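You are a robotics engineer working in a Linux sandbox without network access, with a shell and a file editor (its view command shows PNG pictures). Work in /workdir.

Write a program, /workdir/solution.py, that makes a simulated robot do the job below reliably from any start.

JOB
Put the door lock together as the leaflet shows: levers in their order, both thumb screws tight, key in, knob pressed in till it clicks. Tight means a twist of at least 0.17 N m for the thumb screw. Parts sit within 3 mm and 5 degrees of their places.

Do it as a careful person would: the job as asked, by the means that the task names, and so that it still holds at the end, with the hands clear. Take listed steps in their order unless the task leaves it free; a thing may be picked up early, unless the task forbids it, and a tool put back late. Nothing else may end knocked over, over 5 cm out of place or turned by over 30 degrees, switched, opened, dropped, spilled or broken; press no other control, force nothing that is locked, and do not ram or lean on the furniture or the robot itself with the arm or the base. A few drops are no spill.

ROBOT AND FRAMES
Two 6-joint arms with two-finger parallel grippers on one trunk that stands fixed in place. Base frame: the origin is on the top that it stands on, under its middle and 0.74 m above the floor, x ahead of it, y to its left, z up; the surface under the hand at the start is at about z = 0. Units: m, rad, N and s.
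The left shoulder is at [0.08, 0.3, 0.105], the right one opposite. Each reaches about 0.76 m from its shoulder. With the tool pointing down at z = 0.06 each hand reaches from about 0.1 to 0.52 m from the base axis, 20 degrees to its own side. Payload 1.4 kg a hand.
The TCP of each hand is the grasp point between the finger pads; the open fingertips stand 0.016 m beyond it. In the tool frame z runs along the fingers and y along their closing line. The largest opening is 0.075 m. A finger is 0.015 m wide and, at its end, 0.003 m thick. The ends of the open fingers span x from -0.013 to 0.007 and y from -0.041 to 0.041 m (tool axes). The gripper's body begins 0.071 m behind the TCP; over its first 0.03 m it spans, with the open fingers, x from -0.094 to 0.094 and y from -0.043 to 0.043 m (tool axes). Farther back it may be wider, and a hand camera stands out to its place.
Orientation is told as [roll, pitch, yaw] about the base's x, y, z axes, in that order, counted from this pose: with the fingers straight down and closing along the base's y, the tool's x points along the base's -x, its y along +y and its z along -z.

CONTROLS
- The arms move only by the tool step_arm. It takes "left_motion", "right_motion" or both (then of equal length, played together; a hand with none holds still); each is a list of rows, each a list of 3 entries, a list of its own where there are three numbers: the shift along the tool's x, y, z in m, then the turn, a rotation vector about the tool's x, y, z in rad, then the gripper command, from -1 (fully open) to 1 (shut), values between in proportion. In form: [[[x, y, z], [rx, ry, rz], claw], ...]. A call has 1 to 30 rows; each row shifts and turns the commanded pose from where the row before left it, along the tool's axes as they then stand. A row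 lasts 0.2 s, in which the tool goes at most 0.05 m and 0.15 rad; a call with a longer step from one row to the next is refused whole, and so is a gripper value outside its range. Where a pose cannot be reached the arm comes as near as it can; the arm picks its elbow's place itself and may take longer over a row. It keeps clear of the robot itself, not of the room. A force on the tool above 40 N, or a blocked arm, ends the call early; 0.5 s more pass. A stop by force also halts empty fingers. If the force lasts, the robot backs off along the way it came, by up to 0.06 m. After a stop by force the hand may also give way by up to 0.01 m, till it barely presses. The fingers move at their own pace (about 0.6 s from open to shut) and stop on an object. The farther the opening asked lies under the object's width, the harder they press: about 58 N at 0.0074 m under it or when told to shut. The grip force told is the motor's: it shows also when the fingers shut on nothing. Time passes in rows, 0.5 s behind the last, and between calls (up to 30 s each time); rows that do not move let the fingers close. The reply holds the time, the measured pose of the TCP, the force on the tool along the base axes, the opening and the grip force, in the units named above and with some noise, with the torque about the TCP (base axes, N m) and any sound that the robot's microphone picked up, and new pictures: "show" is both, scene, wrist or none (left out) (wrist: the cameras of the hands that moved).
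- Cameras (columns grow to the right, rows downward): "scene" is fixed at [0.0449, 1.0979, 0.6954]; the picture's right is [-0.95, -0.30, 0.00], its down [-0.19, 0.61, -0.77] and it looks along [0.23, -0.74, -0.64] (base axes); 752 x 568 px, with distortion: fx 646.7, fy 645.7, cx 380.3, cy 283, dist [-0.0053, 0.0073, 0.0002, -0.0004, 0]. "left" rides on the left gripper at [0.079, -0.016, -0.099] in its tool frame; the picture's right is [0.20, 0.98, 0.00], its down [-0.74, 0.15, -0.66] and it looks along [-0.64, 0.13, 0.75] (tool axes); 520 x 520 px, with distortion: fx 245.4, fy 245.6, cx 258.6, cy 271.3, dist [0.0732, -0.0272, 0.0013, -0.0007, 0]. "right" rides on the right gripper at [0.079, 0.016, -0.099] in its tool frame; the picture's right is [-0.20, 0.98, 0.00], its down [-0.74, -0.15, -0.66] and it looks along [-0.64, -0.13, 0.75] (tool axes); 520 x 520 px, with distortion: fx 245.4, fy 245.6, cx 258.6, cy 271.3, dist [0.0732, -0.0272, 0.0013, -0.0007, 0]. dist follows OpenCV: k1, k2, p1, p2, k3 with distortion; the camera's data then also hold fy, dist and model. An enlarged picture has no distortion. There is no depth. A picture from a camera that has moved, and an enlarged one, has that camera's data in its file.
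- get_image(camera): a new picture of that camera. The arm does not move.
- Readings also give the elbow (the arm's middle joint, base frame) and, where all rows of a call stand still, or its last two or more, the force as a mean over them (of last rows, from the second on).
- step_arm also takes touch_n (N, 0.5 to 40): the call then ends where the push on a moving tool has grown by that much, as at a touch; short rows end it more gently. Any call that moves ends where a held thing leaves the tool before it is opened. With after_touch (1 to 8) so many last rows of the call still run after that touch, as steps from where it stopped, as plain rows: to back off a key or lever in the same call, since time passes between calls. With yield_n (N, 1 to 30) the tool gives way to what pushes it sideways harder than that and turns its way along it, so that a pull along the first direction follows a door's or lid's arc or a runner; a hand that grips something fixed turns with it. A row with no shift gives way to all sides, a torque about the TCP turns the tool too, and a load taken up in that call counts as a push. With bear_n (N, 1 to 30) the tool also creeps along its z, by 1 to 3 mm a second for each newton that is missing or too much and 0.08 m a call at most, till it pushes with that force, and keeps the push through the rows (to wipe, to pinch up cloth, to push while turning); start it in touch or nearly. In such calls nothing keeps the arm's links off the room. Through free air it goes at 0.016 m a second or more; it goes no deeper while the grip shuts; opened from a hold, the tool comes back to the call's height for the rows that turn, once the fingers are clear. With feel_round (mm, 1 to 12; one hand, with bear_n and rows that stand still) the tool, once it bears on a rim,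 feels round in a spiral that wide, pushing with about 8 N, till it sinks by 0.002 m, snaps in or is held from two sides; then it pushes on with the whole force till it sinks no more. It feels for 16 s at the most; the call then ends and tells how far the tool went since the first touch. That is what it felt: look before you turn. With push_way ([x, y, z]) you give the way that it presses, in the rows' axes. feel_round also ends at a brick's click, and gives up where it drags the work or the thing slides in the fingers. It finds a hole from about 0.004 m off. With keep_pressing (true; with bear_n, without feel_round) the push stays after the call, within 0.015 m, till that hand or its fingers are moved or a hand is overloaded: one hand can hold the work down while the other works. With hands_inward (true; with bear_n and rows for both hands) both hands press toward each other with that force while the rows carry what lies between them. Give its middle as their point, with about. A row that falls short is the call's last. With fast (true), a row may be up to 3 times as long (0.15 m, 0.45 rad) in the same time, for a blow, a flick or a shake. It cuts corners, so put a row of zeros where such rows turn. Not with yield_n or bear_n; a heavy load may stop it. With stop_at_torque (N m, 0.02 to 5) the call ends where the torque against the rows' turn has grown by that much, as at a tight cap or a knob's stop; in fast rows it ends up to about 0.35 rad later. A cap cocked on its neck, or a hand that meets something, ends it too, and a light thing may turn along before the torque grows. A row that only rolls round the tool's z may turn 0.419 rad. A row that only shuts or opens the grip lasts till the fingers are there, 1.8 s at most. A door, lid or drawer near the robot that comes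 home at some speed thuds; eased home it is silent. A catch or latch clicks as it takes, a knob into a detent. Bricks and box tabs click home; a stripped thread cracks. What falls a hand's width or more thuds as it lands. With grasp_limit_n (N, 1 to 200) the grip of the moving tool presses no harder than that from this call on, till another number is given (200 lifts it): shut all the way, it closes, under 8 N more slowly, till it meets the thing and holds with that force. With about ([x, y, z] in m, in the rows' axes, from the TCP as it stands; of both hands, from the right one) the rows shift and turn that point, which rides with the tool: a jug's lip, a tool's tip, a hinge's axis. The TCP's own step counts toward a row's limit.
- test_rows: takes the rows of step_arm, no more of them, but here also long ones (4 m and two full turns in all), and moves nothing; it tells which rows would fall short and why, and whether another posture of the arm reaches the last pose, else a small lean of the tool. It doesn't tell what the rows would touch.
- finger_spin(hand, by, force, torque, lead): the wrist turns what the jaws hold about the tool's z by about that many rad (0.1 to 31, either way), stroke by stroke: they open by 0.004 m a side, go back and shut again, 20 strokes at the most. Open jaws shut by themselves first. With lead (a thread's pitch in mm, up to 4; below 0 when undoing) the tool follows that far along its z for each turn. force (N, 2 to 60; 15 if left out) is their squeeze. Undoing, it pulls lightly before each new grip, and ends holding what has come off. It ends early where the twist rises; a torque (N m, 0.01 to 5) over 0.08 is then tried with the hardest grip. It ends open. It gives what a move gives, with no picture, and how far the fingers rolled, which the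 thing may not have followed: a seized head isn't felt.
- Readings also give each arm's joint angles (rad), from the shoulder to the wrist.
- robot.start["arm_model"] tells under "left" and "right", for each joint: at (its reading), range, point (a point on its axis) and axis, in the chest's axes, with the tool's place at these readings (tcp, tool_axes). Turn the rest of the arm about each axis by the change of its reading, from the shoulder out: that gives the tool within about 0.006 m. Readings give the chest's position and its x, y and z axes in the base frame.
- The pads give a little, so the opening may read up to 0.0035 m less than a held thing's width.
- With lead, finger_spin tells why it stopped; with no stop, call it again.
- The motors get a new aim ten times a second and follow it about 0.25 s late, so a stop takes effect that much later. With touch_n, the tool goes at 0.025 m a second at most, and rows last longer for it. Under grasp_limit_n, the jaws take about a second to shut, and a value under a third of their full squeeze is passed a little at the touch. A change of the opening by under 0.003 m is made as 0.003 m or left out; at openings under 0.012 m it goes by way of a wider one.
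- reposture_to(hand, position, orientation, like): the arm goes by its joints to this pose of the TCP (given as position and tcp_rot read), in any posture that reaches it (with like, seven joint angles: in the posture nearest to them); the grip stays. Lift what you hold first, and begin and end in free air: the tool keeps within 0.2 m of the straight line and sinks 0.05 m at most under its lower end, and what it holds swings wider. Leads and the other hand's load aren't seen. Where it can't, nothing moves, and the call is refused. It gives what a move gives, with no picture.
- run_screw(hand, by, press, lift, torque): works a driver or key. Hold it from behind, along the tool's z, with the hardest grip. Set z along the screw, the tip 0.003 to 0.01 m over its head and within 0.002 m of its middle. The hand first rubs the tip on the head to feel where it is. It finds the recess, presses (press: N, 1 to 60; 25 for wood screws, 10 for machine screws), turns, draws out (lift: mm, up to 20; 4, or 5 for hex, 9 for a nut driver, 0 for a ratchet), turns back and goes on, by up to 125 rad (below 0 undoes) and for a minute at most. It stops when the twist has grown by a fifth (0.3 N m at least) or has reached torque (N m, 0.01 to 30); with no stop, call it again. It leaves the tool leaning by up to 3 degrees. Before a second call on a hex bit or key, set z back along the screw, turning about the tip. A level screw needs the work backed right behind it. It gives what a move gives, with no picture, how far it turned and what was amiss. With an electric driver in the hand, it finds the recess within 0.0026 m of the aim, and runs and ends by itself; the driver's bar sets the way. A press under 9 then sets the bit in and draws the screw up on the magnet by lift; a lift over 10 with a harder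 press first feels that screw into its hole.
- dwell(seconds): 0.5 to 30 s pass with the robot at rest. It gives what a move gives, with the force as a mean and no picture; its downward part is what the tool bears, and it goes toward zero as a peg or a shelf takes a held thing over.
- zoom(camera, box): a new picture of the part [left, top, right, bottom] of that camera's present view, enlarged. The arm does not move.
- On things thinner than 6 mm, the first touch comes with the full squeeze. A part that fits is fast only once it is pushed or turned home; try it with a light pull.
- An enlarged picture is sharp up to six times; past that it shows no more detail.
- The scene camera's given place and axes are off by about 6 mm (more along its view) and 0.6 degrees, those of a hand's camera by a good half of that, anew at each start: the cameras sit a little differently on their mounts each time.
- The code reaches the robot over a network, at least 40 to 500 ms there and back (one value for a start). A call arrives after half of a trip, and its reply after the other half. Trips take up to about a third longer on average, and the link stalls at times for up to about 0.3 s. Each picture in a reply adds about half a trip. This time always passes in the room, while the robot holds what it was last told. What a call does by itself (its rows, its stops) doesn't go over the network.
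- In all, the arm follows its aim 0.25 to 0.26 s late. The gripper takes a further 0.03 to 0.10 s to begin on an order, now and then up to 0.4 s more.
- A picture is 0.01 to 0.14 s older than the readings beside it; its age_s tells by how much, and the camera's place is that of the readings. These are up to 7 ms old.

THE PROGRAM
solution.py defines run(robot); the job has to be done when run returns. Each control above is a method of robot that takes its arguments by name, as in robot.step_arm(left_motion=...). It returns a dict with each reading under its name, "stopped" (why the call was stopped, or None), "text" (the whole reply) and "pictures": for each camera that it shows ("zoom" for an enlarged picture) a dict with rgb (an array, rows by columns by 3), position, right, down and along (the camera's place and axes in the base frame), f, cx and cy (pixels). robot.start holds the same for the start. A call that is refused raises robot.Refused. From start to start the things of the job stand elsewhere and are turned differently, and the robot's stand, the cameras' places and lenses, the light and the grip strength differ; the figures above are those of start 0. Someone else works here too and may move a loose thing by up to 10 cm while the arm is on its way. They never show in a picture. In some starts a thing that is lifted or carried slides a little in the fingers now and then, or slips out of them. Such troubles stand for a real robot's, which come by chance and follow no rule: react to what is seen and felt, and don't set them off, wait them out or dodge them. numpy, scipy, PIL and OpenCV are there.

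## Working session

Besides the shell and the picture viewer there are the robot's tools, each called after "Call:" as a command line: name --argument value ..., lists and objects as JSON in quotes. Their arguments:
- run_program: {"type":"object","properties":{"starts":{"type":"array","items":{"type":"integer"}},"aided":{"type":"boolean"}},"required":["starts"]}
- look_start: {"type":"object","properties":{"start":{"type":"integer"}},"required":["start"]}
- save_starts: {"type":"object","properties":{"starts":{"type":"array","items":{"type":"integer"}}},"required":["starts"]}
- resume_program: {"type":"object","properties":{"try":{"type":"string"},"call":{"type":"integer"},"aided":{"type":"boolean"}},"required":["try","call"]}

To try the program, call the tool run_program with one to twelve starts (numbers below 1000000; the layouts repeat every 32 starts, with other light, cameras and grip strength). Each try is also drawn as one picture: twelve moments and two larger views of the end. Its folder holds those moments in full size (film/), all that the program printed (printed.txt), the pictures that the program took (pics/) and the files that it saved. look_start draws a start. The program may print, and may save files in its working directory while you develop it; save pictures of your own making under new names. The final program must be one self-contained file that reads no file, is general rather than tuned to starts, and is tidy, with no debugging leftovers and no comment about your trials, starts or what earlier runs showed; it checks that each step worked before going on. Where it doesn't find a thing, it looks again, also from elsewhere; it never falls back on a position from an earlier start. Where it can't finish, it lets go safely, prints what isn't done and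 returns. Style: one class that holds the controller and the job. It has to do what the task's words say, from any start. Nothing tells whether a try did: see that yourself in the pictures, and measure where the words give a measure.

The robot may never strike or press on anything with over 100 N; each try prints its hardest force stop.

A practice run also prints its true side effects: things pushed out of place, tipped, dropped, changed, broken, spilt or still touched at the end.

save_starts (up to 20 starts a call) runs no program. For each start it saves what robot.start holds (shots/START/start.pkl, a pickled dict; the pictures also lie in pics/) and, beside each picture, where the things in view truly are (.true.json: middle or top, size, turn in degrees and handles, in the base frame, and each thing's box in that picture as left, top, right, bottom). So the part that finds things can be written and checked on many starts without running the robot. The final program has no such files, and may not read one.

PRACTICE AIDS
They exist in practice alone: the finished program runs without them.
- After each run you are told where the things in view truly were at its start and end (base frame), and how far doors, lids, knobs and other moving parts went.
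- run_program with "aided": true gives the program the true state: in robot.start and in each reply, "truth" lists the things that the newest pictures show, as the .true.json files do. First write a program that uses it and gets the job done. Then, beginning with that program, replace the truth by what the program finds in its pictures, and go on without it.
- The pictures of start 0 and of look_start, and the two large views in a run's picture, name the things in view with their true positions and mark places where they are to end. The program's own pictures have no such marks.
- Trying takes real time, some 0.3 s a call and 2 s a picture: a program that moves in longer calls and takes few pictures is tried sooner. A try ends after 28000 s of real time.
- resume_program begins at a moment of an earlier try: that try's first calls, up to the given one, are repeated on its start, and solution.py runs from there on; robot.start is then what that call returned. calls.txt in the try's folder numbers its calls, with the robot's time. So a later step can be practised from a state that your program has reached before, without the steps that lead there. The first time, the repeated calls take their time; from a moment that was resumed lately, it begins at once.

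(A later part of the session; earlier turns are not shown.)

```bash
cd /workdir && cat dev/basic.py && cat dev/vis.py
```

```text
import numpy as np, pickle, json, time
from scipy.spatial.transform import Rotation as Rot
R0=np.diag([-1.,1,-1])
def rpy2R(r): return Rot.from_euler('xyz',r).as_matrix()@R0
def R2rpy(R): return Rot.from_matrix(R@R0).as_euler('xyz')
def rv(v): return Rot.from_rotvec(v).as_matrix()
def vr(R): return Rot.from_matrix(R).as_rotvec()
class Arm:
    def __init__(s,robot,hand,log):
        s.r=robot; s.h=hand; s.log=log; s.last=robot.start; s.claw=-1
        s.p,s.R=s.meas()
    def meas(s):
        return np.array(s.last[s.h+'_position']),rpy2R(s.last[s.h+'_tcp_rot'])
    def rows(s,p,R,step=0.03,turn=0.12):
        w=vr(s.R.T@R); n=int(max(1,np.ceil(np.linalg.norm(p-s.p)/step),np.ceil(np.linalg.norm(w)/turn)))
        out=[];Rc=s.R
        for i in range(n):
            out.append([(Rc.T@(p-s.p)/n).tolist(),(w/n).tolist(),s.claw]); Rc=Rc@rv(w/n)
        return out
    def go(s,p,R,step=0.03,turn=0.12,hold=0,tag='',**kw):
        p=np.array(p,float)
        rows=s.rows(p,R,step,turn)+[[[0,0,0],[0,0,0],s.claw]]*hold
        for i in range(0,len(rows),30):
            s.last=s.r.step_arm(**{s.h+'_motion':rows[i:i+30]},**kw)
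        s.p,s.R=p,R
        s.log.append(dict(tag=tag,hand=s.h,p=p,R=R,r={k:v for k,v in s.last.items() if k!='pictures'}))
        return s.last
class Kin:
    def __init__(s,start,hand):
        m=start['arm_model'][hand]; k=[0,1,3,4,5,6]
        s.at=np.array(m['at'])[k]; s.rng=np.array(m['range'])[k]
        ch=np.array(start['chest position'])
        s.pt=np.array(m['point'])[k]+ch; ax=np.array(m['axis'])[k]; s.ax=ax/np.linalg.norm(ax,axis=1)[:,None]
        s.tcp=np.array(m['tcp'])+ch; u,_,v=np.linalg.svd(np.array(m['tool_axes']).T); s.R=u@v
    def fk(s,q,jac=False):
        R=np.eye(3);t=np.zeros(3);A=[];P=[]
        for a,p,d in zip(s.ax,s.pt,q-s.at):
            A.append(R@a);P.append(R@p+t)
            r=rv(a*d); t=t+R@(p-r@p); R=R@r
        p=R@s.tcp+t
        if jac: A=np.array(A); return p,R@s.R,np.vstack([np.cross(A,p-np.array(P)).T,A.T])
        return p,R@s.R
    def ik(s,p,R,q=None):
        if q is None:
            a=np.arctan2(p[1]-s.pt[0,1],p[0]-s.pt[0,0])*s.ax[0,2]
            y=np.arctan2(-R[1,0],-R[0,0])*s.ax[0,2]
            q=np.array([a,.4,1.5,1.2,1.57,np.clip((y-a+np.pi)%(2*np.pi)-np.pi,-2,2)*-1])
        for i in range(60):
            pp,RR,J=s.fk(q,True); e=np.r_[p-pp,vr(R@RR.T)]
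            if np.abs(e).max()<1e-6: break
            d=J.T@np.linalg.solve(J@J.T+1e-5*np.eye(6),e); d*=min(1,.4/np.abs(d).max())
            q=np.clip(q+d,s.rng[:,0],s.rng[:,1])
        return q,np.abs(e).max()<1e-4
def qof(r,h): return np.array(r[h+'_joint angles'])[[0,1,3,4,5,6]]
import numpy as np, cv2
from types import SimpleNamespace as NS
from scipy.spatial.transform import Rotation

MM = 1e-3
X, Y, Z = np.eye(3)


# ---------------------------------------------------------------- poses

def unit(v):
    v = np.asarray(v, float)
    return v / np.maximum(np.linalg.norm(v, axis=-1, keepdims=True), 1e-12)


def turn(vector):
    return Rotation.from_rotvec(vector).as_matrix()


def turn_of(matrix):
    return Rotation.from_matrix(matrix[:3, :3]).as_rotvec()


def pose(place=(0, 0, 0), axes=np.eye(3)):
    out = np.eye(4)
    out[:3, :3], out[:3, 3] = axes, place
    return out


def inv(p):
    return pose(-p[:3, :3].T @ p[:3, 3], p[:3, :3].T)


def carry(p, points):
    return np.asarray(points) @ p[:3, :3].T + p[:3, 3]


def nudged(p, twist, pivot):
    """The pose turned about a pivot and shifted, both in the outer frame."""
    r = turn(twist[3:])
    return pose(pivot - r @ pivot + twist[:3], r) @ p


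def twist_to(p, q, pivot):
    """The twist about a pivot that takes pose p to pose q."""
    d = q @ inv(p)
    return np.r_[carry(d, pivot) - pivot, turn_of(d)]


# ---------------------------------------------------------------- shapes

def rect(x0, x1, y0, y1):
    return [(x0, y0), (x1, y0), (x1, y1), (x0, y1)]


def arc(x, y, r, start=0, end=360, step=15):
    a = np.radians(np.linspace(start, end, int(round(abs(end - start) / step)) + 1))
    return list(zip(x + r * np.cos(a), y + r * np.sin(a)))[:-1 if abs(end - start) == 360 else None]


def prism(outline, z0, z1, cut=False, top=None, frame=np.eye(4)):
    """An upright solid (mm) over a counter-clockwise outline; `top` is its outline at z1 if it tapers."""
    low = np.array(outline, float)
    return NS(kind='prism', low=low, high=low if top is None else np.array(top, float),
              z=(z0, z1), cut=cut, frame=frame)


def lathe(profile, at=(0, 0), cut=False, frame=np.eye(4)):
    """A round solid (mm) from its (radius, height) profile, listed from the bottom up."""
    return NS(kind='lathe', profile=np.array(profile, float), cut=cut, frame=frame @ pose((*at, 0)))


def within(solid, points):
    """Which of the points (mm) lie in one solid."""
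    p = carry(inv(solid.frame), points)
    if solid.kind == 'lathe':
        r, z = solid.profile.T
        z = z + 1e-6 * np.arange(len(z))
        return np.hypot(p[:, 0], p[:, 1]) < np.interp(p[:, 2], z, r, left=-1, right=-1)
    t = (p[:, 2] - solid.z[0]) / (solid.z[1] - solid.z[0])
    both = np.vstack([solid.low, solid.high])
    near = np.flatnonzero((t > 0) & (t < 1) & (p[:, :2] > both.min(0)).all(1) & (p[:, :2] < both.max(0)).all(1))
    x, y, t = p[near, 0], p[near, 1], t[near, None]
    odd = np.zeros(len(near), bool)
    bx, by = (solid.low[-1] + t * (solid.high[-1] - solid.low[-1])).T
    for low, high in zip(solid.low, solid.high):
        (ax, ay), (bx, by) = (bx, by), (low + t * (high - low)).T
        odd ^= ((ay > y) != (by > y)) & (((x - ax) * (by - ay) - (y - ay) * (bx - ax)) * (by - ay) < 0)
    out = np.zeros(len(p), bool)
    out[near] = odd
    return out


def filled(solids, points):
    out = np.zeros(len(points), bool)
    for solid in solids:
        out = out & ~within(solid, points) if solid.cut else out | within(solid, points)
    return out


def solid_edges(solid, pitch):
    """Points along a solid's edges, with their directions, and along the curved sides that may form its outline."""
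    edges, sides = [], []

    def along(a, b):
        n = max(1, int(round(np.linalg.norm(b - a) / pitch)))
        return a + np.outer((np.arange(n) + 0.5) / n, b - a)

    if solid.kind == 'prism':
        low, high = (np.c_[ring, np.full(len(ring), z)] for ring, z in zip((solid.low, solid.high), solid.z))
        ways = unit(np.roll(low, -1, 0) - low)
        corner = np.sum(ways * np.roll(ways, 1, 0), 1) < 0.8
        lines = [pair for ring in (low, high) for pair in zip(ring, np.roll(ring, -1, 0))]
        for a, b in lines + list(zip(low[corner], high[corner])):
            edges += [np.r_[p, unit(b - a)] for p in along(a, b)]
    else:
        line = np.vstack([(0, solid.profile[0, 1]), solid.profile, (0, solid.profile[-1, 1])])
        ways = unit(np.diff(line, axis=0))
        for (r, z), before, after in zip(solid.profile, ways, ways[1:]):
            if before @ after < 0.8 and r > 0:
                for a in np.linspace(0, 2 * np.pi, max(12, int(2 * np.pi * r / pitch)), endpoint=False):
                    edges.append((r * np.cos(a), r * np.sin(a), z, -np.sin(a), np.cos(a), 0))
        for a, b, way in zip(solid.profile, solid.profile[1:], ways[1:]):
            if way[1] > 0.1 and not solid.cut:
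                sides += [np.r_[solid.frame[:3, 3] + z * solid.frame[:3, 2], solid.frame[:3, 2], r, -way[0] / way[1]]
                          for r, z in along(a, b)]
    edges = np.reshape(edges, (-1, 6))
    return np.c_[carry(solid.frame, edges[:, :3]), edges[:, 3:] @ solid.frame[:3, :3].T], np.reshape(sides, (-1, 8))


def build(solids, pitch=1.5, cell=0.5):
    """A shape (m) for finding and for clearance: its real edges, its round sides and a grid of what it fills."""
    edges, sides = (np.vstack(each) for each in zip(*(solid_edges(s, pitch) for s in solids)))
    across = unit(np.cross(edges[:, 3:], (0.37, 0.53, 0.76)))
    angles = np.linspace(0, 2 * np.pi, 24, endpoint=False)[:, None, None]
    ring = np.cos(angles) * across + np.sin(angles) * np.cross(edges[:, 3:], across)
    share = filled(solids, (edges[:, :3] + 0.2 * ring).reshape(-1, 3)).reshape(24, -1).sum(0)
    edges = edges[(share > 1) & (share < 23) & (np.abs(share - 12) > 1)]
    reach = np.sqrt(np.maximum(1 - sides[:, 3:6] ** 2, 0)) * sides[:, 6:7]
    extent = np.vstack([edges[:, :3], sides[:, :3] - reach, sides[:, :3] + reach])
    low, high = extent.min(0) - 2.13 * cell, extent.max(0) + 2 * cell
    size = np.ceil((high - low) / cell).astype(int)
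    layer = np.c_[np.indices(size[:2]).reshape(2, -1).T, np.zeros(size[0] * size[1])] + 0.5
    grid = np.stack([filled(solids, low + (layer + k * Z) * cell).reshape(size[:2]) for k in range(size[2])], -1)
    core = ndimage.binary_erosion(grid)
    skin = (np.argwhere(grid & ~core) + 0.5) * cell + low
    skin = skin[np.unique(np.floor(skin / 2), axis=0, return_index=True)[1]]
    return NS(edge=edges[:, :3] * MM, way=edges[:, 3:], centre=sides[:, :3] * MM, axis=sides[:, 3:6],
              radius=sides[:, 6] * MM, slope=sides[:, 7], low=low * MM, high=high * MM, cell=cell * MM,
              middle=(low + high) / 2 * MM, size=np.linalg.norm(high - low) * MM, core=core, skin=skin * MM,
              pitch=pitch * MM)


def hidden(shape, points, eye):
    """Which points the shape hides from the eye (all in the shape's frame)."""
    rays = unit(eye - points)
    with np.errstate(divide='ignore', invalid='ignore'):
        a, b = (shape.low - points) / rays, (shape.high - points) / rays
    enter, leave = np.maximum(np.minimum(a, b).max(1), shape.cell), np.maximum(a, b).min(1)
    leave = np.minimum(leave, np.linalg.norm(eye - points, axis=1))
    out = np.zeros(len(points), bool)
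    live = np.flatnonzero(leave > enter)
    start = ((points + rays * enter[:, None] - shape.low) / shape.cell).astype(np.float32)
    rays, left = rays.astype(np.float32), (leave - enter) / shape.cell
    steps = np.arange(0, 36, 1.5, dtype=np.float32)
    while len(live):
        at = (start[live, None] + rays[live, None] * steps[:, None]).astype(np.int32)
        out[live] = shape.core.ravel()[np.ravel_multi_index(at.T, shape.core.shape, mode='clip')].any(0)
        steps = steps + 36
        live = live[~out[live] & (left[live] > steps[0])]
    return out


def outline(shape, place, eye, others=(), every=1):
    """The shape's edge points that the eye sees, with the normals of their planes of sight, in the outer frame."""
    e = carry(inv(place), eye)
    points, way = shape.edge[::every], shape.way[::every]
    normals = np.cross(unit(points - e), way)
    keep = np.linalg.norm(normals, axis=1) > 0.25
    points, normals = points[keep], unit(normals[keep])
    if len(shape.radius):
        centre, axis, radius, slope = (v[::every] for v in (shape.centre, shape.axis, shape.radius, shape.slope))
        height = np.sum((e - centre) * axis, 1)
        out = e - centre - height[:, None] * axis
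        cos = (radius - slope * height) / np.maximum(np.linalg.norm(out, axis=1), 1e-9)
        keep = np.abs(cos) < 0.97
        for sign in (1, -1):
            side = cos[:, None] * unit(out) + sign * np.sqrt(1 - np.minimum(cos ** 2, 1))[:, None] * np.cross(axis, unit(out))
            points = np.vstack([points, (centre + radius[:, None] * side)[keep]])
            normals = np.vstack([normals, unit(side + slope[:, None] * axis)[keep]])
    keep = ~hidden(shape, points, e)
    points, normals = carry(place, points[keep]), normals[keep] @ place[:3, :3].T
    for other, where in others:
        keep = ~hidden(other, carry(inv(where), points), carry(inv(where), eye))
        points, normals = points[keep], normals[keep]
    return points, normals


# ---------------------------------------------------------------- pictures

def make_view(picture):
    """A picture without distortion, its camera's pose and the strength and direction of its edges."""
    rgb, f, centre = picture['rgb'], picture['f'], np.array([picture['cx'], picture['cy']])
    if 'dist' in picture:
        lens = np.array([[f, 0, centre[0]], [0, picture['fy'], centre[1]], [0, 0, 1]])
        plain = np.array([[f, 0, centre[0]], [0, f, centre[1]], [0, 0, 1]])
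        rgb = cv2.undistort(rgb, lens, np.array(picture['dist'], float), None, plain)
    u, _, v = np.linalg.svd(np.c_[picture['right'], picture['down'], picture['along']])
    level = cv2.GaussianBlur(rgb.astype(np.float32), (0, 0), 0.7)
    local = cv2.GaussianBlur(level, (0, 0), 4) + 40
    gx, gy = (cv2.Scharr(level, -1, *d, scale=1 / 32) / local for d in ((1, 0), (0, 1)))
    tensor = np.dstack([(gx * gx).mean(2), (gx * gy).mean(2), (gy * gy).mean(2)])
    noise = max(float(np.sqrt(np.median(tensor[..., 0] + tensor[..., 2]))), 0.002)
    return NS(rgb=rgb, f=f, centre=centre, pose=pose(picture['position'], u @ v), tensor=tensor / noise ** 2, maps={})


def project(view, points):
    p = carry(inv(view.pose), points)
    return view.centre + view.f * p[..., :2] / np.maximum(p[..., 2:], 1e-3), p[..., 2]


def sight(view, pixels):
    """The directions in which the camera sees these pixels."""
    p = (np.asarray(pixels, float) - view.centre) / view.f
    return unit(np.concatenate([p, np.ones_like(p[..., :1])], -1) @ view.pose[:3, :3].T)


def in_picture(view, pixels, margin=2):
    return ((pixels > margin) & (pixels < np.array(view.rgb.shape[1::-1]) - 1 - margin)).all(-1)


def edge_strength(tensor, nx, ny):
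    """How surely an edge with this normal lies here, from 0 to 1, and its plain contrast."""
    across = tensor[..., 0] * nx * nx + 2 * tensor[..., 1] * nx * ny + tensor[..., 2] * ny * ny
    clear = np.sqrt(np.maximum(across - 3 * (tensor[..., 0] + tensor[..., 2] - across) - 4, 0))
    return clear / (clear + 4), np.sqrt(np.maximum(across, 0))


def edge_peaks(view, points, normals, reach):
    """For each model point, the picture's edges along its normal: their offsets (px) and weights."""
    pixels, depth = project(view, points)
    keep = in_picture(view, pixels)
    flat = normals[keep] @ view.pose[:3, :2]
    gain = view.f / depth[keep] / np.linalg.norm(flat, axis=1)
    flat = unit(flat)
    steps = np.arange(-reach, reach + 1.0)
    if not keep.any():
        return keep, gain, np.zeros((0, 1)), np.zeros((0, 1))
    at = (pixels[keep, None] + steps[:, None] * flat[:, None]).astype(np.float32)
    sure, size = edge_strength(cv2.remap(view.tensor, at, None, cv2.INTER_LINEAR), flat[:, :1], flat[:, 1:])
    a, b, c = size[:, :-2], size[:, 1:-1], size[:, 2:]
    peak = (b >= a) & (b > c)
    offset = steps[1:-1] + np.where(peak, 0.5 * (a - c) / np.minimum(a - 2 * b + c, -1e-9), 0)
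    return keep, gain, offset, sure[:, 1:-1] * peak


def refine(views, shape, place, prior, others=(), widths=(4, 2, 1, 0.7), expected=None):
    """Fit a shape's pose to the edges in the views. `prior` is the information matrix of the expected pose."""
    expected = place if expected is None else expected
    pivot = carry(expected, shape.middle)
    for width in widths:
        rows, offsets, weights = [], [], []
        for view in views:
            points, normals = outline(shape, place, view.pose[:3, 3], others)
            keep, gain, offset, weight = edge_peaks(view, points, normals, int(3 * max(widths)) + 2)
            rows.append(np.c_[normals, np.cross(points - pivot, normals)][keep] * gain[:, None])
            offsets.append(offset)
            weights.append(weight)
        live = [i for i, r in enumerate(rows) if len(r)]
        if not live:
            return NS(pose=place, score=0.0, count=0, info=prior)
        rows, offsets, weights = (np.vstack([v[i] for i in live]) for v in (rows, offsets, weights))
        step, pull = np.zeros(6), twist_to(place, expected, pivot)
        for _ in range(8):
            miss = offsets - (rows @ step)[:, None]
            like = weights * np.exp(-0.5 * (miss / width) ** 2)
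            share = like / (like.sum(1, keepdims=True) + 0.15)
            info = (rows.T * share.sum(1)) @ rows / (2 * width) ** 2 + prior
            step += np.linalg.solve(info, rows.T @ (share * miss).sum(1) / (2 * width) ** 2 + prior @ (pull - step))
        place = nudged(place, step, pivot)
    score = (weights * np.exp(-0.5 * (miss / 1.2) ** 2)).max(1)
    return NS(pose=place, score=float(score.mean()), count=len(score), info=info)


def spread(shift, angle):
    """An information matrix from standard deviations in mm and degrees."""
    return np.diag(np.r_[np.broadcast_to(shift, 3) * MM, np.radians(np.broadcast_to(angle, 3))] ** -2.0)


def edge_maps(view, shrink):
    """Blurred maps of the edges in each of 12 directions, at a coarser scale."""
    if shrink not in view.maps:
        maps = []
        for a in np.arange(12) * np.pi / 12:
            sure = edge_strength(view.tensor, np.float32(np.cos(a)), np.float32(np.sin(a)))[0]
            sure = cv2.dilate(cv2.blur(sure, (3, 3)), np.ones((shrink | 1,) * 2))[::shrink, ::shrink]
            maps.append(cv2.GaussianBlur(sure, (0, 0), 0.7))
        maps = np.array(maps)
        view.maps[shrink] = maps - 0.5 * maps.mean(0)
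    return view.maps[shrink]


def slide(view, shape, places, reach, others=(), shrink=2, level=False):
    """Shift each pose across the picture to where its edges fit best; gives (score, pose), the best first."""
    maps, out = edge_maps(view, shrink), []
    depth = project(view, carry(places[0], shape.middle))[1]
    r = int(np.ceil(reach * view.f / max(depth, 0.05) / shrink))
    windows = np.lib.stride_tricks.sliding_window_view(np.pad(maps, ((0, 0), (2 * r,) * 2, (2 * r,) * 2)), (2 * r + 1,) * 2, (1, 2))
    for place in places:
        points, normals = outline(shape, place, view.pose[:3, 3], others, max(1, len(shape.edge) // 400))
        cells = np.round(project(view, points)[0] / shrink).astype(int) + r
        keep = ((cells >= 0) & (cells < windows.shape[2:0:-1])).all(1)
        flat = normals[keep] @ view.pose[:3, :2]
        bins = np.round(np.arctan2(flat[:, 1], flat[:, 0]) / np.pi * 12).astype(int) % 12
        total = windows[bins, cells[keep, 1], cells[keep, 0]].sum(0) / (len(points) + 10)
        row, col = np.unravel_index(total.argmax(), total.shape)
        middle, eye = carry(place, shape.middle), view.pose[:3, 3]
        ray = sight(view, project(view, middle)[0] + (np.array([col, row]) - r) * shrink)
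        if level:
            moved = pose(eye + ray * (middle[2] - eye[2]) / ray[2] - middle) @ place
        else:
            moved = nudged(place, np.r_[0, 0, 0, np.cross(unit(middle - eye), ray)], eye)
        out.append((float(total.max()), moved))
    return sorted(out, key=lambda each: -each[0])

from scipy import ndimage
```

```bash
cd /workdir && cat dev/dbg.py dev/fitgeo.py tools/g_case2.py tools/g_parts.py && cat solution.py
```

```text
import sys,pickle; sys.path.insert(0,'/workdir/dev'); sys.path.insert(0,'/workdir/tools')
from vis import *
from mont import mont
np.set_printoptions(precision=2,suppress=True,linewidth=200)
def draw(view,items,others=(),scale=1,gamma=1.0,crop=None):
    im=(255*(view.rgb[...,::-1]/255.)**gamma).astype(np.uint8)
    im=cv2.resize(im,None,fx=scale,fy=scale,interpolation=cv2.INTER_CUBIC); allp=[]
    for k,(sh,p) in enumerate(items):
        pts,_=outline(sh,p,view.pose[:3,3],list(others)+[it for j,it in enumerate(items) if j!=k]); px=(project(view,pts)[0]+.5)*scale-.5
        if k==0: allp=px
        for x,y in px:
            if abs(x)<1e4 and abs(y)<1e4: cv2.circle(im,(int(x*16),int(y*16)),12,[(0,0,255),(0,255,0),(255,0,255),(255,255,0)][k%4],-1,cv2.LINE_AA,4)
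    if crop and len(allp):
        c=(allp.min(0)+allp.max(0))/2; h=int((allp.max(0)-allp.min(0)).max()/2+crop); im=cv2.getRectSubPix(im,(2*h,2*h),tuple(c))
    return im
def ortho(view,place,xr,yr,z,res=8,grid=10,gamma=1.0):
    xs=np.arange(xr[0],xr[1],1/res); ys=np.arange(yr[1],yr[0],-1/res)
    P=np.stack([*np.meshgrid(xs,ys),np.full((len(ys),len(xs)),z)],-1)*MM
    im=cv2.remap(view.rgb[...,::-1].copy(),project(view,carry(place,P))[0].astype(np.float32),None,cv2.INTER_CUBIC)
    im=(255*(im/255.)**gamma).astype(np.uint8); o=im.copy()
    for x in range(int(np.ceil(xr[0]/grid))*grid,xr[1],grid):
        u=int((x-xr[0])*res); cv2.line(o,(u,0),(u,9999),(0,255,255),1); cv2.putText(im,str(x),(u+1,10),0,.4,(0,0,255),1);cv2.putText(o,str(x),(u+1,10),0,.4,(0,0,255),1)
    for y in range(int(np.ceil(yr[0]/grid))*grid,yr[1],grid):
        v=int((yr[1]-y)*res); cv2.line(o,(0,v),(9999,v),(0,255,255),1); cv2.putText(im,str(y),(0,v-1),0,.4,(0,0,255),1);cv2.putText(o,str(y),(0,v-1),0,.4,(0,0,255),1)
    return cv2.addWeighted(im,.75,o,.25,0)
def tp(t,dz=0): return pose(np.array(t['centre'])+[0,0,dz],turn(Z*np.radians(t['yaw'])))
def save(im): cv2.imwrite('/workdir/view/m.jpg',im,[cv2.IMWRITE_JPEG_QUALITY,90])
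def pp(p): return np.r_[p[:3,3]*1e3,np.degrees(turn_of(p))]
from dbg import *
from scipy.spatial import cKDTree
def raw(solids,pitch):
    e,s=(np.vstack(x) for x in zip(*(solid_edges(k,pitch) for k in solids))); return e,s
def rawpts(es,eye):
    e,s=es; P=[e[:,:3]*MM]
    if len(s):
        centre,axis,radius,slope=s[:,:3]*MM,s[:,3:6],s[:,6]*MM,s[:,7]
        h=np.sum((eye-centre)*axis,1); out=eye-centre-h[:,None]*axis
        cos=(radius-slope*h)/np.maximum(np.linalg.norm(out,axis=1),1e-9)
        for sg in (1,-1):
            side=cos[:,None]*unit(out)+sg*np.sqrt(1-np.minimum(cos**2,1))[:,None]*np.cross(axis,unit(out)); P.append(centre+radius[:,None]*side)
    return np.vstack(P)
def fitgeo(fn,par,free,obs,widths=(4,3,2,2,1.5,1,1,.7,.7),pitch=1.0,cell=.5,sig=1.0,prior=None,quiet=False):
    """obs: list of NS(view(s), pose, others, prior, expected)"""
    par=dict(par); p0=dict(par); k=len(free)
    for width in widths:
        sh=build(fn(NS(**par)),pitch,cell); base=raw(fn(NS(**par)),pitch); pert=[]
        for n in free:
            for d in (1e-3,-1e-3):
                r=raw(fn(NS(**{**par,n:par[n]+d})),pitch)
                if r[0].shape==base[0].shape and r[1].shape==base[1].shape: break
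            else: r=base
            pert.append((r,d))
        D=[]
        for o in obs:
            rows=[];offs=[];ws=[];pivot=carry(o.pose,sh.middle)
            for v in o.views:
                eye=v.pose[:3,3]; pts,nr=outline(sh,o.pose,eye,getattr(v,'others',()))
                keep,gain,off,w=edge_peaks(v,pts,nr,14)
                if not keep.any(): continue
                e=carry(inv(o.pose),eye); b=rawpts(base,e); idx=cKDTree(b).query(carry(inv(o.pose),pts))[1]; nl=nr@o.pose[:3,:3]
                G=np.array([np.sum((rawpts(r,e)[idx]-b[idx])/d*nl,1) for r,d in pert]).T.reshape(len(pts),k)
                rows.append(np.c_[nr,np.cross(pts-pivot,nr),G][keep]*gain[:,None]);offs.append(off);ws.append(w)
            D.append((np.vstack(rows),np.vstack(offs),np.vstack(ws),pivot))
        n=len(obs); x=np.zeros(6*n+k)
        for it in range(6):
            H=np.zeros((len(x),)*2); g=np.zeros(len(x)); sc=[]
            for i,(A,off,w,pivot) in enumerate(D):
                ix=np.r_[6*i:6*i+6,6*n:6*n+k]; miss=off-(A@x[ix])[:,None]
                like=w*np.exp(-.5*(miss/width)**2); s=like/(like.sum(1,keepdims=True)+.15)
                H[np.ix_(ix,ix)]+=(A.T*s.sum(1))@A/(2*width)**2; g[ix]+=A.T@(s*miss).sum(1)/(2*width)**2
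                o=obs[i]; pr=getattr(o,'prior',spread(10,5)); pull=twist_to(o.pose,getattr(o,'expected',o.pose),pivot)
                H[np.ix_(ix[:6],ix[:6])]+=pr; g[ix[:6]]+=pr@(pull-x[ix[:6]])
                sc.append((w*np.exp(-.5*(miss/1.2)**2)).max(1).mean())
            ix=np.arange(6*n,6*n+k); H[ix,ix]+=1/sig**2; g[ix]+=(np.array([p0[f]-par[f] for f in free])-x[ix])/sig**2
            x+=np.linalg.solve(H,g)
        for i,o in enumerate(obs): o.pose=nudged(o.pose,x[6*i:6*i+6],D[i][3]); o.score=sc[i]
        for f,d in zip(free,x[6*n:]): par[f]+=d
    sd=np.sqrt(np.diag(np.linalg.inv(H)))[6*n:]
    if not quiet: print('scores',np.round(sc,2)); print(', '.join('%s=%.2f%s'%(f,par[f],'(%.1f)'%s if s>.1 else '') for f,s in zip(free,sd)))
    return par,build(fn(NS(**par)),pitch,cell)
def scene_obs(name,runs=('005_start2','005_start9','005_start14','005_start22')):
    for r in runs:
        things,out=pickle.load(open(f'/workdir/runs/{r}/zooms.pkl','rb'))
        for t,p in out:
            if name in t['name']: yield t,make_view(p)
def hand_obs(name,runs=('007_start14','007_start22')):
    for r in runs:
        tr,sh=pickle.load(open(f'/workdir/runs/{r}/shots.pkl','rb'))
        for s in sh:
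            if name in s['tag']: yield [t for t in tr if name in t['name']][0],make_view(s['zoom'])
def locate(v,sh,p,reach=.02,angs=(-3,0,3),ds=(-.005,0,.005),prior=spread(15,3),n=4):
    eye=v.pose[:3,3]; m=carry(p,sh.middle)
    H=[nudged(p,np.r_[unit(m-eye)*d,Z*np.radians(a)],m) for a in angs for d in ds]
    return max((refine([v],sh,q,prior,widths=(6,4,3,2,1,.7)) for _,q in slide(v,sh,H,reach,shrink=3)[:n]),key=lambda f:f.score)
import sys,time; sys.path.insert(0,'/workdir/dev')
from fitgeo import *
def fn(p):
    S=[prism(rect(-p.L,p.L,-p.W,p.W),0,p.H),prism(rect(-p.l,p.l,-p.w,p.w),p.F,30,cut=True),
       prism(rect(70,80,p.a0,p.a1),p.F,30,cut=True),prism(rect(70,80,p.b0,p.b1),p.F,30,cut=True),
       prism(rect(p.l,p.L,p.b1,p.a0),p.F,p.H),
       lathe([(p.fr,p.fz),(p.fr,p.F)],(p.fx,p.fy),cut=True),lathe([(p.kr,p.fz),(p.kr,p.F)],(p.kx,p.ky),cut=True)]
    del S[4]
    S+=[prism(rect(p.l,p.L,p.b1,p.a0),p.H-.001,p.H)][:0]
    for x,y in ((p.s1x,p.s1y),(p.s2x,p.s2y)):
        S+=[lathe([(p.sr,p.F),(p.sr,p.sh)],(x,y)),lathe([(p.shr,10),(p.shr,p.sh)],(x,y),cut=True)]
    S+=[lathe([(p.pc,p.F),(p.pc,p.pch),(p.pr,p.pch),(p.pr,p.ph0),(p.pt,p.ph)],(p.px,p.py))]
    def post(x,y,a,b,h0,h1,ca,cb): return [prism(rect(x-a,x+a,y-b,y+b),p.F,h0),prism(rect(x-a,x+a,y-b,y+b),h0,h1,top=rect(x-ca,x+ca,y-cb,y+cb))]
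    S+=post(p.tx,p.ty,p.ta,p.ta,p.th0,p.th,p.tc,p.tc)
    for y in (p.g1,p.g2): S+=post(p.gx,y,p.ga,p.gb,p.gh0,p.gh,p.gca,p.gcb)
    for y in (p.r1,p.r2): S+=post(p.rx,y,p.ra,p.rb,p.rh0,p.rh,p.rca,p.rcb)
    return S
def fn2(p):
    S=fn(p)
    # edges where the cuts meet the outer faces
    S[2]=prism(rect(p.l,p.L,p.a0,p.a1),p.F,p.H,cut=True); S[3]=prism(rect(p.l,p.L,p.b0,p.b1),p.F,p.H,cut=True); S[1]=prism(rect(-p.l,p.l,-p.w,p.w),p.F,p.H,cut=True)
    return S
par=dict(L=76,W=52,H=27,l=72,w=48,F=4,a0=14.5,a1=37.5,b0=-35,b1=-9.5,fr=8.1,fz=2.5,fx=-20.3,fy=26,kr=3.8,kx=-5,ky=-41,s1x=-59,s1y=-2,s2x=52,s2y=2,sr=6,sh=26,shr=3,
 pc=7,pch=7,pr=3,ph0=22,pt=2,ph=25,px=-55,py=-22,tx=17.5,ty=-22,ta=3,th0=23,th=25,tc=1.7,gx=25,g1=18.5,g2=33.5,ga=4,gb=3,gh0=12,gh=14,gca=2.5,gcb=1.5,rx=-65.5,r1=18.3,r2=33.7,ra=4,rb=1.6,rh0=10,rh=11.5,rca=3,rcb=.6)

par=pickle.load(open('view/case_par.pkl','rb'))
par.update(H=27,F=7,fz=5,sh=26.3,pch=10.2,ph0=24,ph=26.8,th0=25.1,th=26.8,gh0=16.6,gh=18.5,gca=2.5,gcb=1.4,rx=-66,ra=4,rb=1.5,rh0=14,rh=15,rca=3,rcb=.6,r1=18.5,r2=33.5)
sh=build(fn2(NS(**par)),1.5); obs=[]
for t,v in list(hand_obs('case'))[:13]+list(scene_obs('case')):
    f=locate(v,sh,tp(t,-.014))
    if f.score>.5 and f.count>600: obs.append(NS(views=[v],pose=f.pose))
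par,sh=fitgeo(fn2,par,[k for k in par if k not in ('L','H')],obs,sig=1.,widths=(3,2,2,1.5,1,1,.7,.7))
pickle.dump(par,open('view/case_par2.pkl','wb'))
save(mont([draw(o.views[0],[(sh,o.pose)],scale=1.5,gamma=.55,crop=5) for o in (obs[-1],obs[-2])],2,780))
import sys,time; sys.path.insert(0,'/workdir/dev')
from fitgeo import *
def latch(p):
    return [prism([(p.x0,-p.w),(p.x1,-p.w),(p.x1,p.w),(p.x0,p.w)],0,p.h),prism(rect(p.i0,p.i1,-p.iw,p.iw),0,p.h,cut=True),
      prism(rect(p.x1,p.x2,-p.s,p.s),0,p.sh),prism([(p.x2,-p.hw),(p.x3,-p.hw),(p.x4,p.yb),(p.x4,p.hw),(p.x2,p.hw)],0,p.H)]
def dead(p):
    return [prism(rect(p.x0,p.x1,-p.w,p.w),0,p.h),prism(rect(p.x1,p.x2,-p.hw,p.hw),0,p.H),prism(rect(p.a,p.b,-p.c,p.c),0,p.h,cut=True)]
def lever(p):
    r=p.r
    o=arc(-p.L+r,-p.w+r,r,180,270,22.5)+[(p.b0,-p.w),(p.b1,p.by),(p.b2,p.by),(p.b3,-p.w)]+arc(p.L-r,-p.w+r,r,270,360,22.5)+arc(p.L-r,p.w-r,r,0,90,22.5)+arc(-p.L+r,p.w-r,r,90,180,22.5)
    return [prism(o,0,p.h),lathe([(p.hr,0),(p.hr,p.h)],(p.hx,p.hy),cut=True),prism([(p.g0,p.y0),(p.g1,p.y0),(p.g1,p.y1),(p.g2,p.y1),(p.g2,p.y2),(p.g0,p.y2)],0,p.h,cut=True)]
def follower(p):
    return [lathe([(p.r0,0),(p.r0,p.z0),(p.r,p.z0),(p.r,p.z1),(p.r2,p.z1),(p.r2,p.z2),(p.r3,p.H)]),prism(rect(-p.q,p.q,-p.q,p.q),0,p.H,cut=True),
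      prism(rect(p.c0,p.c1,-p.cw,p.cw),p.cz0,p.cz1),prism(rect(p.c1,-5,-p.nw,p.nw),p.cz0,p.nz)]
def cover(p):
    return [prism(rect(-p.L,p.L,-p.W,p.W),0,p.h),lathe([(p.R,p.h),(p.R,p.H0),(p.R1,p.H)],(p.bx,p.by)),lathe([(p.r,0),(p.r,p.H)],(p.bx,p.by),cut=True),
      lathe([(p.sr,0),(p.sr,p.h)],(p.s1x,p.s1y),cut=True),lathe([(p.sr,0),(p.sr,p.h)],(p.s2x,p.s2y),cut=True),
      lathe([(p.kr,0),(p.kr,p.h)],(p.kx,p.ky),cut=True),prism(rect(p.k0,p.kx,p.ky-p.kw,p.ky+p.kw),0,p.h,cut=True)]
def screw(p):
    return [lathe([(p.s,0),(p.s,p.z0),(p.r,p.z0),(p.r,p.z1),(p.r1,p.H)])]
def knob(p):
    return [prism(rect(-p.t,p.t,-p.t,p.t),0,p.z0,top=rect(-p.q,p.q,-p.q,p.q)),prism(rect(-p.q,p.q,-p.q,p.q),p.z0,p.z1),
      lathe([(p.f,p.z1),(p.f,p.z2),(p.n,p.z3),(p.n,p.C-p.A*.9064)]+[(p.R*np.cos(a),p.C+p.A*np.sin(a)) for a in np.radians(np.linspace(-65,85,16))])]
job=sys.argv[1]
J=dict(latch=(latch,dict(x0=-67.5,x1=-6,w=21,h=12,i0=-63,i1=-11.5,iw=17,x2=30,s=4,sh=12,hw=11,x3=52,x4=67.5,yb=10,H=19),['x0'],'latch',(0,0,-.0096)),
 dead=(dead,dict(x0=-62.5,x1=25.5,x2=62.5,w=11.8,hw=11.8,h=3,H=19,a=-12.7,b=-2,c=3.6),['x0'],'dead',(0,0,-.0096)),
 lever=(lever,dict(L=50,w=11,r=5,b0=-10,b1=-1,by=-6.5,b2=18,b3=25,h=4.4,hr=3.6,hx=-41,hy=0,g0=24.5,g1=39,g2=45,y0=-4,y1=0,y2=4),['L'],'blued',(0,0,-.002)),
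 follower=(follower,dict(r0=7.5,z0=3,r=9,z1=22.9,r2=7.5,z2=26.8,r3=6.6,H=28,q=4.3,c0=-16.7,c1=-12.3,cw=13.9,cz0=3.3,cz1=14.6,nw=4,nz=14.6),['H'],'follower',(.004,0,-.014)),
 cover=(cover,dict(L=76,W=52,h=3,R=15,H0=14.3,R1=14.2,H=15,bx=-20,by=26,r=8.9,sr=3.4,s1x=-58,s1y=-2,s2x=52,s2y=2,kr=4,kx=-5,ky=-41,k0=-17.6,kw=2.3),['L'],'cover',(0,0,-.009)),
 screw=(screw,dict(s=2.5,z0=11,r=11.3,z1=23.5,r1=10,H=25),['H'],'screw',(0,0,-.0125)),
 knob=(knob,dict(t=2.8,z0=2,q=3.9,z1=35.5,f=11.5,z2=38,n=8,z3=40,R=23,C=66,A=18),['R'],'knob',(0,0,-.042)))
fn,par,fixed,name,off=J[job]
sh=build(fn(NS(**par)),1.); obs=[]
for t,v in list(hand_obs(name))+list(scene_obs(name)):
    if job=='knob':
        c=[]
        for a in range(0,360,5):
            for roll in (0,30,60):
                c.append(pose(t['centre'],turn(Z*np.radians(a))@turn(Y*np.radians(t['tilt']))@turn(Z*np.radians(roll)))@pose(off))
        f=max((refine([v],sh,q,spread(5,10),widths=(6,4,3,2,1,.7)) for _,q in slide(v,sh,c,.02,shrink=3)[:8]),key=lambda f:f.score)
    else:
        if t['tilt']>1: continue
        f=locate(v,sh,tp(t)@pose(off),reach=.025,prior=spread(8,1.5),n=6)
    if f.score>.3: obs.append(NS(views=[v],pose=f.pose,prior=spread(6,1.5 if job!='knob' else 5),expected=f.pose))
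par,sh=fitgeo(fn,par,[k for k in par if k not in fixed],obs,sig=.5,widths=(2.5,2,2,1.5,1.5,1,1,.7,.7),pitch=.7)
pickle.dump(par,open(f'view/{job}_par.pkl','wb'))
cv2.imwrite(f'view/g_{job}.png',mont([draw(o.views[0],[(sh,o.pose)],scale=2 if job in('screw','follower') else 1,gamma=.7,crop=8) for o in (obs[0],obs[1],obs[-1],obs[-2])],4,400))
import sys; sys.path.insert(0,'/workdir/dev')
from basic import *
def run(robot):
    log=[]; shots=[]
    A={h:Arm(robot,h,log) for h in ('left','right')}; KK={h:Kin(robot.start,h) for h in A}
    def goto(h,p,rpy):
        a,K=A[h],KK[h]
        R=rpy2R(np.radians(rpy)) if np.ndim(rpy)==1 else rpy; q,ok=K.ik(np.array(p),R)
        if not ok: print('no ik',p,rpy); return False
        q0,_=K.ik(a.p,a.R,qof(a.last,h))
        n=int(np.abs(q-q0).max()/0.08)+1; rows=[]
        for i in range(1,n+1):
            pp,RR=K.fk(q0+(q-q0)*i/n); 
            rows+=a.rows(pp,RR,0.045,0.14); a.p,a.R=pp,RR
        for i in range(0,len(rows),30): a.last=robot.step_arm(**{h+'_motion':rows[i:i+30]})
        a.go(a.p,a.R,hold=1)
        if a.last['stopped']: print(a.last['stopped'])
        return True
    def snap(tag,cam,P,rad):
        r=robot.get_image(camera=cam); p=r['pictures'][cam]; H,W=p['rgb'].shape[:2]
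        d=np.array(P)-p['position']; z=d@p['along']
        c=np.array([p['cx']+p['f']*(d@p['right'])/z, p['cy']+p['f']*(d@p['down'])/z]); h=min(259,p['f']*rad/z)
        c=np.clip(c,h,np.array([W,H])-h)
        zz=robot.zoom(camera=cam,box=[int(c[0]-h),int(c[1]-h),int(c[0]+h),int(c[1]+h)])['pictures']['zoom']
        shots.append(dict(tag=tag,full=p,zoom=zz,r={k:v for k,v in A['left'].last.items() if k!='pictures'}))


    eye=robot.start['pictures']['scene']['position']
    P=np.array([0.3,0.36,0.12]); d=P+[0,0,.04]-eye; d/=np.linalg.norm(d); side=np.cross(d,[0,0,1]); side/=np.linalg.norm(side); dn=np.cross(d,side)
    for tag,R,claw in (('y',np.c_[side,-d,dn],-1),('x',np.c_[d,side,dn],-1),('xs',np.c_[d,side,dn],1)):
        if np.linalg.det(R)<0: R[:,1]*=-1
        A['left'].claw=claw
        if robot.start.get('dry'): print(KK['left'].ik(P,R),R); continue
        goto('left',P,R)
        A['left'].go(A['left'].p,A['left'].R,hold=5)
        p=A['left'].p
        snap('body','scene',p-R[:,2]*.09,.17); snap('tips','scene',p-R[:,2]*.025,.08)
    if shots: pickle.dump((None,shots),open('shots.pkl','wb'))
```

View /workdir/start0/pics/000_scene.png

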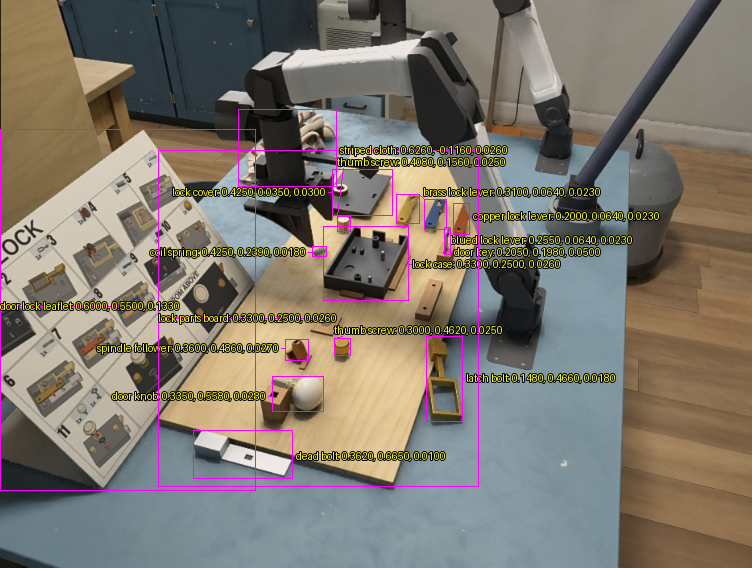

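View /workdir/start0/pics/000_left.png

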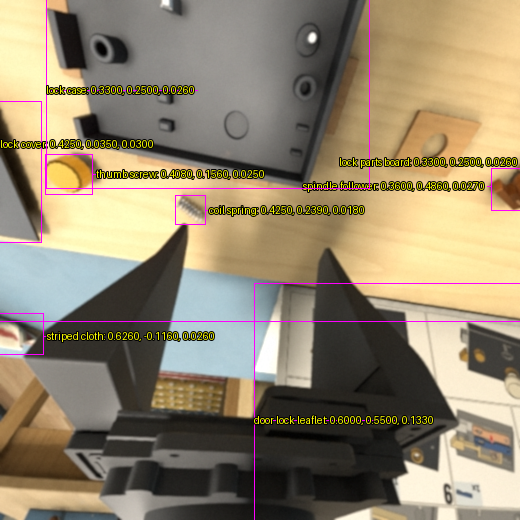

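```bash
cd /workdir && ls runs/*/pics | head -80; cat view/summ.txt | head -40
```

```text
runs/002_start1/pics:
000_left.json
000_left.png
000_right.json
000_right.png
000_scene.json
000_scene.png

runs/004_start1/pics:
000_left.json
000_left.png
000_right.json
000_right.png
000_scene.json
000_scene.png
001_zoom.json
001_zoom.png
002_zoom.json
002_zoom.png
003_zoom.json
003_zoom.png
004_zoom.json
004_zoom.png
005_zoom.json
005_zoom.png
006_zoom.json
006_zoom.png
007_zoom.json
007_zoom.png
008_zoom.json
008_zoom.png
009_zoom.json
009_zoom.png
010_zoom.json
010_zoom.png
011_zoom.json
011_zoom.png
012_zoom.json
012_zoom.png

runs/005_start14/pics:
000_left.json
000_left.png
000_right.json
000_right.png
000_scene.json
000_scene.png
001_zoom.json
001_zoom.png
002_zoom.json
002_zoom.png
003_zoom.json
003_zoom.png
004_zoom.json
004_zoom.png
005_zoom.json
005_zoom.png
006_zoom.json
006_zoom.png
007_zoom.json
007_zoom.png
008_zoom.json
008_zoom.png
009_zoom.json
009_zoom.png
010_zoom.json
010_zoom.png
011_zoom.json
011_zoom.png
012_zoom.json
012_zoom.png

runs/005_start2/pics:
000_left.json
000_left.png
000_right.json
000_right.png
000_scene.json
000_scene.png
001_zoom.json
0 L [0.3972, 0.2942, 0.1141] [-0.01, 0.012, 0.002] R [0.3983, -0.2944, 0.1216] cam [0.0449 1.0979 0.6954] 646.7 (568, 752, 3) 245.4 (520, 520, 3) [0.0001, -0.0001, 0.1051]
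1 L [0.1863, 0.6296, 0.1107] [0.003, 0.009, 0.016] R [0.3987, -0.2953, 0.1224] cam [-0.1407 -0.5605  0.7634] 717.0 (568, 752, 3) 245.4 (520, 520, 3) [-0.0001, -0.0001, 0.105]
2 L [0.1859, 0.6295, 0.109] [0.003, 0.011, 0.019] R [0.3982, -0.2949, 0.1216] cam [-0.0946 -0.2856  1.0382] 741.7 (568, 752, 3) 245.4 (520, 520, 3) [0.0002, 0.0001, 0.105]
3 L [0.3977, 0.2941, 0.1139] [-0.01, 0.01, 0.004] R [0.3986, -0.2944, 0.1219] cam [-0.5701  0.9983  1.0607] 750.6 (568, 752, 3) 245.4 (520, 520, 3) [0.0002, -0.0, 0.1049]
4 L [0.3976, 0.2942, 0.1144] [-0.011, 0.01, 0.003] R [0.3982, -0.2949, 0.1218] cam [-0.0382  1.3034  0.9327] 750.6 (568, 752, 3) 245.4 (520, 520, 3) [0.0001, -0.0, 0.105]
5 L [0.3979, 0.2934, 0.1145] [-0.012, 0.01, 0.004] R [0.3983, -0.2951, 0.122] cam [-0.0463  0.3959  1.1517] 580.9 (568, 752, 3) 245.4 (520, 520, 3) [-0.0001, 0.0, 0.105]
6 L [0.1862, 0.6296, 0.1018] [0.004, 0.009, 0.015] R [0.3978, -0.2945, 0.1212] cam [-0.163  -0.2437  1.0256] 743.2 (568, 752, 3) 245.4 (520, 520, 3) [-0.0, 0.0001, 0.105]
7 L [0.3977, 0.2943, 0.1095] [-0.014, 0.007, 0.005] R [0.3979, -0.2949, 0.1215] cam [-0.2283  1.207   0.9874] 750.6 (568, 752, 3) 245.4 (520, 520, 3) [-0.0001, 0.0002, 0.1049]
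8 L [0.3976, 0.2943, 0.1135] [-0.011, 0.011, 0.002] R [0.3982, -0.2946, 0.1218] cam [-0.5547  1.0547  0.9759] 750.6 (568, 752, 3) 245.4 (520, 520, 3) [0.0001, 0.0002, 0.105]
9 L [0.3978, 0.2941, 0.1148] [-0.012, 0.011, 0.005] R [0.3981, -0.2946, 0.1221] cam [-0.0266  0.9079  0.7996] 663.7 (568, 752, 3) 245.4 (520, 520, 3) [-0.0001, 0.0, 0.105]
10 L [0.3973, 0.2943, 0.1143] [-0.011, 0.014, 0.003] R [0.3986, -0.2952, 0.1217] cam [-0.073   1.2868  0.9531] 750.6 (568, 752, 3) 245.4 (520, 520, 3) [-0.0002, 0.0001, 0.1051]
11 L [0.1863, 0.63, 0.1088] [0.005, 0.009, 0.019] R [0.3977, -0.2942, 0.1221] cam [-0.0512 -0.4217  0.9707] 750.6 (568, 752, 3) 245.4 (520, 520, 3) [0.0, 0.0001, 0.105]
12 L [0.3977, 0.2945, 0.1137] [-0.01, 0.011, 0.005] R [0.3986, -0.2941, 0.1217] cam [-0.2272  0.7412  0.9529] 654.3 (568, 752, 3) 245.4 (520, 520, 3) [0.0001, 0.0002, 0.105]
13 L [0.3971, 0.2948, 0.1102] [-0.012, 0.01, 0.005] R [0.3984, -0.2938, 0.1217] cam [-0.0097  1.3911  0.8658] 750.6 (568, 752, 3) 245.4 (520, 520, 3) [-0.0, -0.0, 0.1051]
14 L [0.3971, 0.2944, 0.1149] [-0.012, 0.012, 0.003] R [0.3977, -0.2942, 0.1224] cam [0.0183 0.957  0.8238] 684.5 (568, 752, 3) 245.4 (520, 520, 3) [-0.0, 0.0001, 0.1051]
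15 L [0.3978, 0.2938, 0.1136] [-0.014, 0.012, 0.004] R [0.3984, -0.2945, 0.1218] cam [-0.0848  0.8795  0.8227] 661.6 (568, 752, 3) 245.4 (520, 520, 3) [-0.0001, -0.0001, 0.105]
16 L [0.3974, 0.2942, 0.1107] [-0.01, 0.014, 0.005] R [0.3991, -0.2948, 0.1213] cam [-0.3902  0.9264  1.1962] 750.6 (568, 752, 3) 245.4 (520, 520, 3) [0.0002, 0.0001, 0.105]
17 L [0.398, 0.2938, 0.1158] [-0.012, 0.01, 0.005] R [0.3981, -0.2949, 0.1231] cam [-0.0867 -0.4672  0.9002] 750.6 (568, 752, 3) 245.4 (520, 520, 3) [-0.0001, 0.0, 0.1049]
18 L [0.3974, 0.2944, 0.1145] [-0.01, 0.01, 0.005] R [0.3977, -0.2944, 0.1216] cam [-0.2814  1.2006  0.9942] 750.6 (568, 752, 3) 245.4 (520, 520, 3) [0.0, -0.0, 0.105]
19 L [0.3973, 0.2943, 0.1142] [-0.012, 0.012, 0.005] R [0.3983, -0.2953, 0.1217] cam [-0.2341  1.1071  1.0955] 750.6 (568, 752, 3) 245.4 (520, 520, 3) [-0.0, -0.0001, 0.105]
20 L [0.1863, 0.6292, 0.1099] [0.004, 0.009, 0.016] R [0.3976, -0.2944, 0.1223] cam [-0.2371 -0.5062  0.763 ] 750.6 (568, 752, 3) 245.4 (520, 520, 3) [-0.0001, 0.0002, 0.1051]
21 L [0.3978, 0.2938, 0.1147] [-0.01, 0.011, 0.005] R [0.3987, -0.2949, 0.1217] cam [-0.0759  1.0502  0.7205] 644.8 (568, 752, 3) 245.4 (520, 520, 3) [-0.0001, 0.0, 0.105]
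22 L [0.1865, 0.63, 0.1116] [0.004, 0.007, 0.016] R [0.3981, -0.2951, 0.124] cam [-0.0739 -0.4939  0.8292] 692.0 (568, 752, 3) 245.4 (520, 520, 3) [-0.0, -0.0001, 0.105]
23 L [0.3972, 0.2942, 0.1141] [-0.012, 0.014, 0.005] R [0.3984, -0.2948, 0.1219] cam [-0.5448  1.1195  0.9778] 750.6 (568, 752, 3) 245.4 (520, 520, 3) [-0.0001, 0.0002, 0.105]
24 L [0.3979, 0.2946, 0.1144] [-0.009, 0.013, 0.007] R [0.3977, -0.2943, 0.1222] cam [0.0629 0.9909 0.8224] 729.7 (568, 752, 3) 245.4 (520, 520, 3) [-0.0, 0.0, 0.105]
25 L [0.3975, 0.2939, 0.1079] [-0.01, 0.01, 0.005] R [0.3987, -0.2947, 0.1212] cam [0.0653 1.1084 0.7182] 648.0 (568, 752, 3) 245.4 (520, 520, 3) [0.0, 0.0001, 0.105]
26 L [0.3981, 0.2934, 0.1133] [-0.012, 0.009, 0.004] R [0.399, -0.2956, 0.1222] cam [-0.1583  1.0264  0.7541] 660.7 (568, 752, 3) 245.4 (520, 520, 3) [-0.0, 0.0001, 0.1049]
27 L [0.1859, 0.6291, 0.1093] [0.004, 0.01, 0.018] R [0.398, -0.2967, 0.1224] cam [-0.2456 -0.4807  0.7285] 710.0 (568, 752, 3) 245.4 (520, 520, 3) [0.0001, 0.0001, 0.1051]
28 L [0.3984, 0.294, 0.11] [-0.011, 0.009, 0.002] R [0.3986, -0.2946, 0.1221] cam [0.1336 0.9474 0.8458] 613.2 (568, 752, 3) 245.4 (520, 520, 3) [-0.0001, 0.0001, 0.105]
29 L [0.3974, 0.2943, 0.1206] [-0.011, 0.012, 0.005] R [0.3973, -0.2947, 0.1265] cam [-0.2376  1.333   1.4314] 750.6 (568, 752, 3) 245.4 (520, 520, 3) [-0.0, -0.0001, 0.1048]
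30 L [0.3982, 0.2943, 0.1142] [-0.011, 0.01, 0.002] R [0.3974, -0.2947, 0.1223] cam [-0.2338  0.7159  0.9719] 678.1 (568, 752, 3) 245.4 (520, 520, 3) [0.0001, 0.0001, 0.1049]
31 L [0.398, 0.2937, 0.1177] [-0.014, 0.012, 0.006] R [0.3985, -0.2946, 0.1243] cam [0.044  0.9953 0.8702] 656.7 (568, 752, 3) 245.4 (520, 520, 3) [0.0, -0.0002, 0.1051]
latch bolt 32
    0 [0.148, 0.466, 0.018] [0.135, 0.042, 0.019] -70.0 12 [0.0, 0.036]
    1 [0.205, 0.369, 0.018] [0.135, 0.042, 0.019] -96.0 27 [-0.004, 0.039]
    2 [0.465, 0.637, 0.022] [0.135, 0.042, 0.019] 95.0 0 [0.012, 0.031]
    3 [0.179, 0.366, 0.022] [0.135, 0.042, 0.019] -91.0 0 [0.012, 0.031]
    4 [0.435, 0.495, 0.022] [0.135, 0.042, 0.019] -90.0 0 [0.012, 0.031]
    5 [0.424, 0.49, 0.022] [0.135, 0.042, 0.019] -60.0 0 [0.012, 0.031]
    6 [0.441, 0.377, 0.022] [0.135, 0.042, 0.019] 75.0 0 [0.012, 0.031]
```

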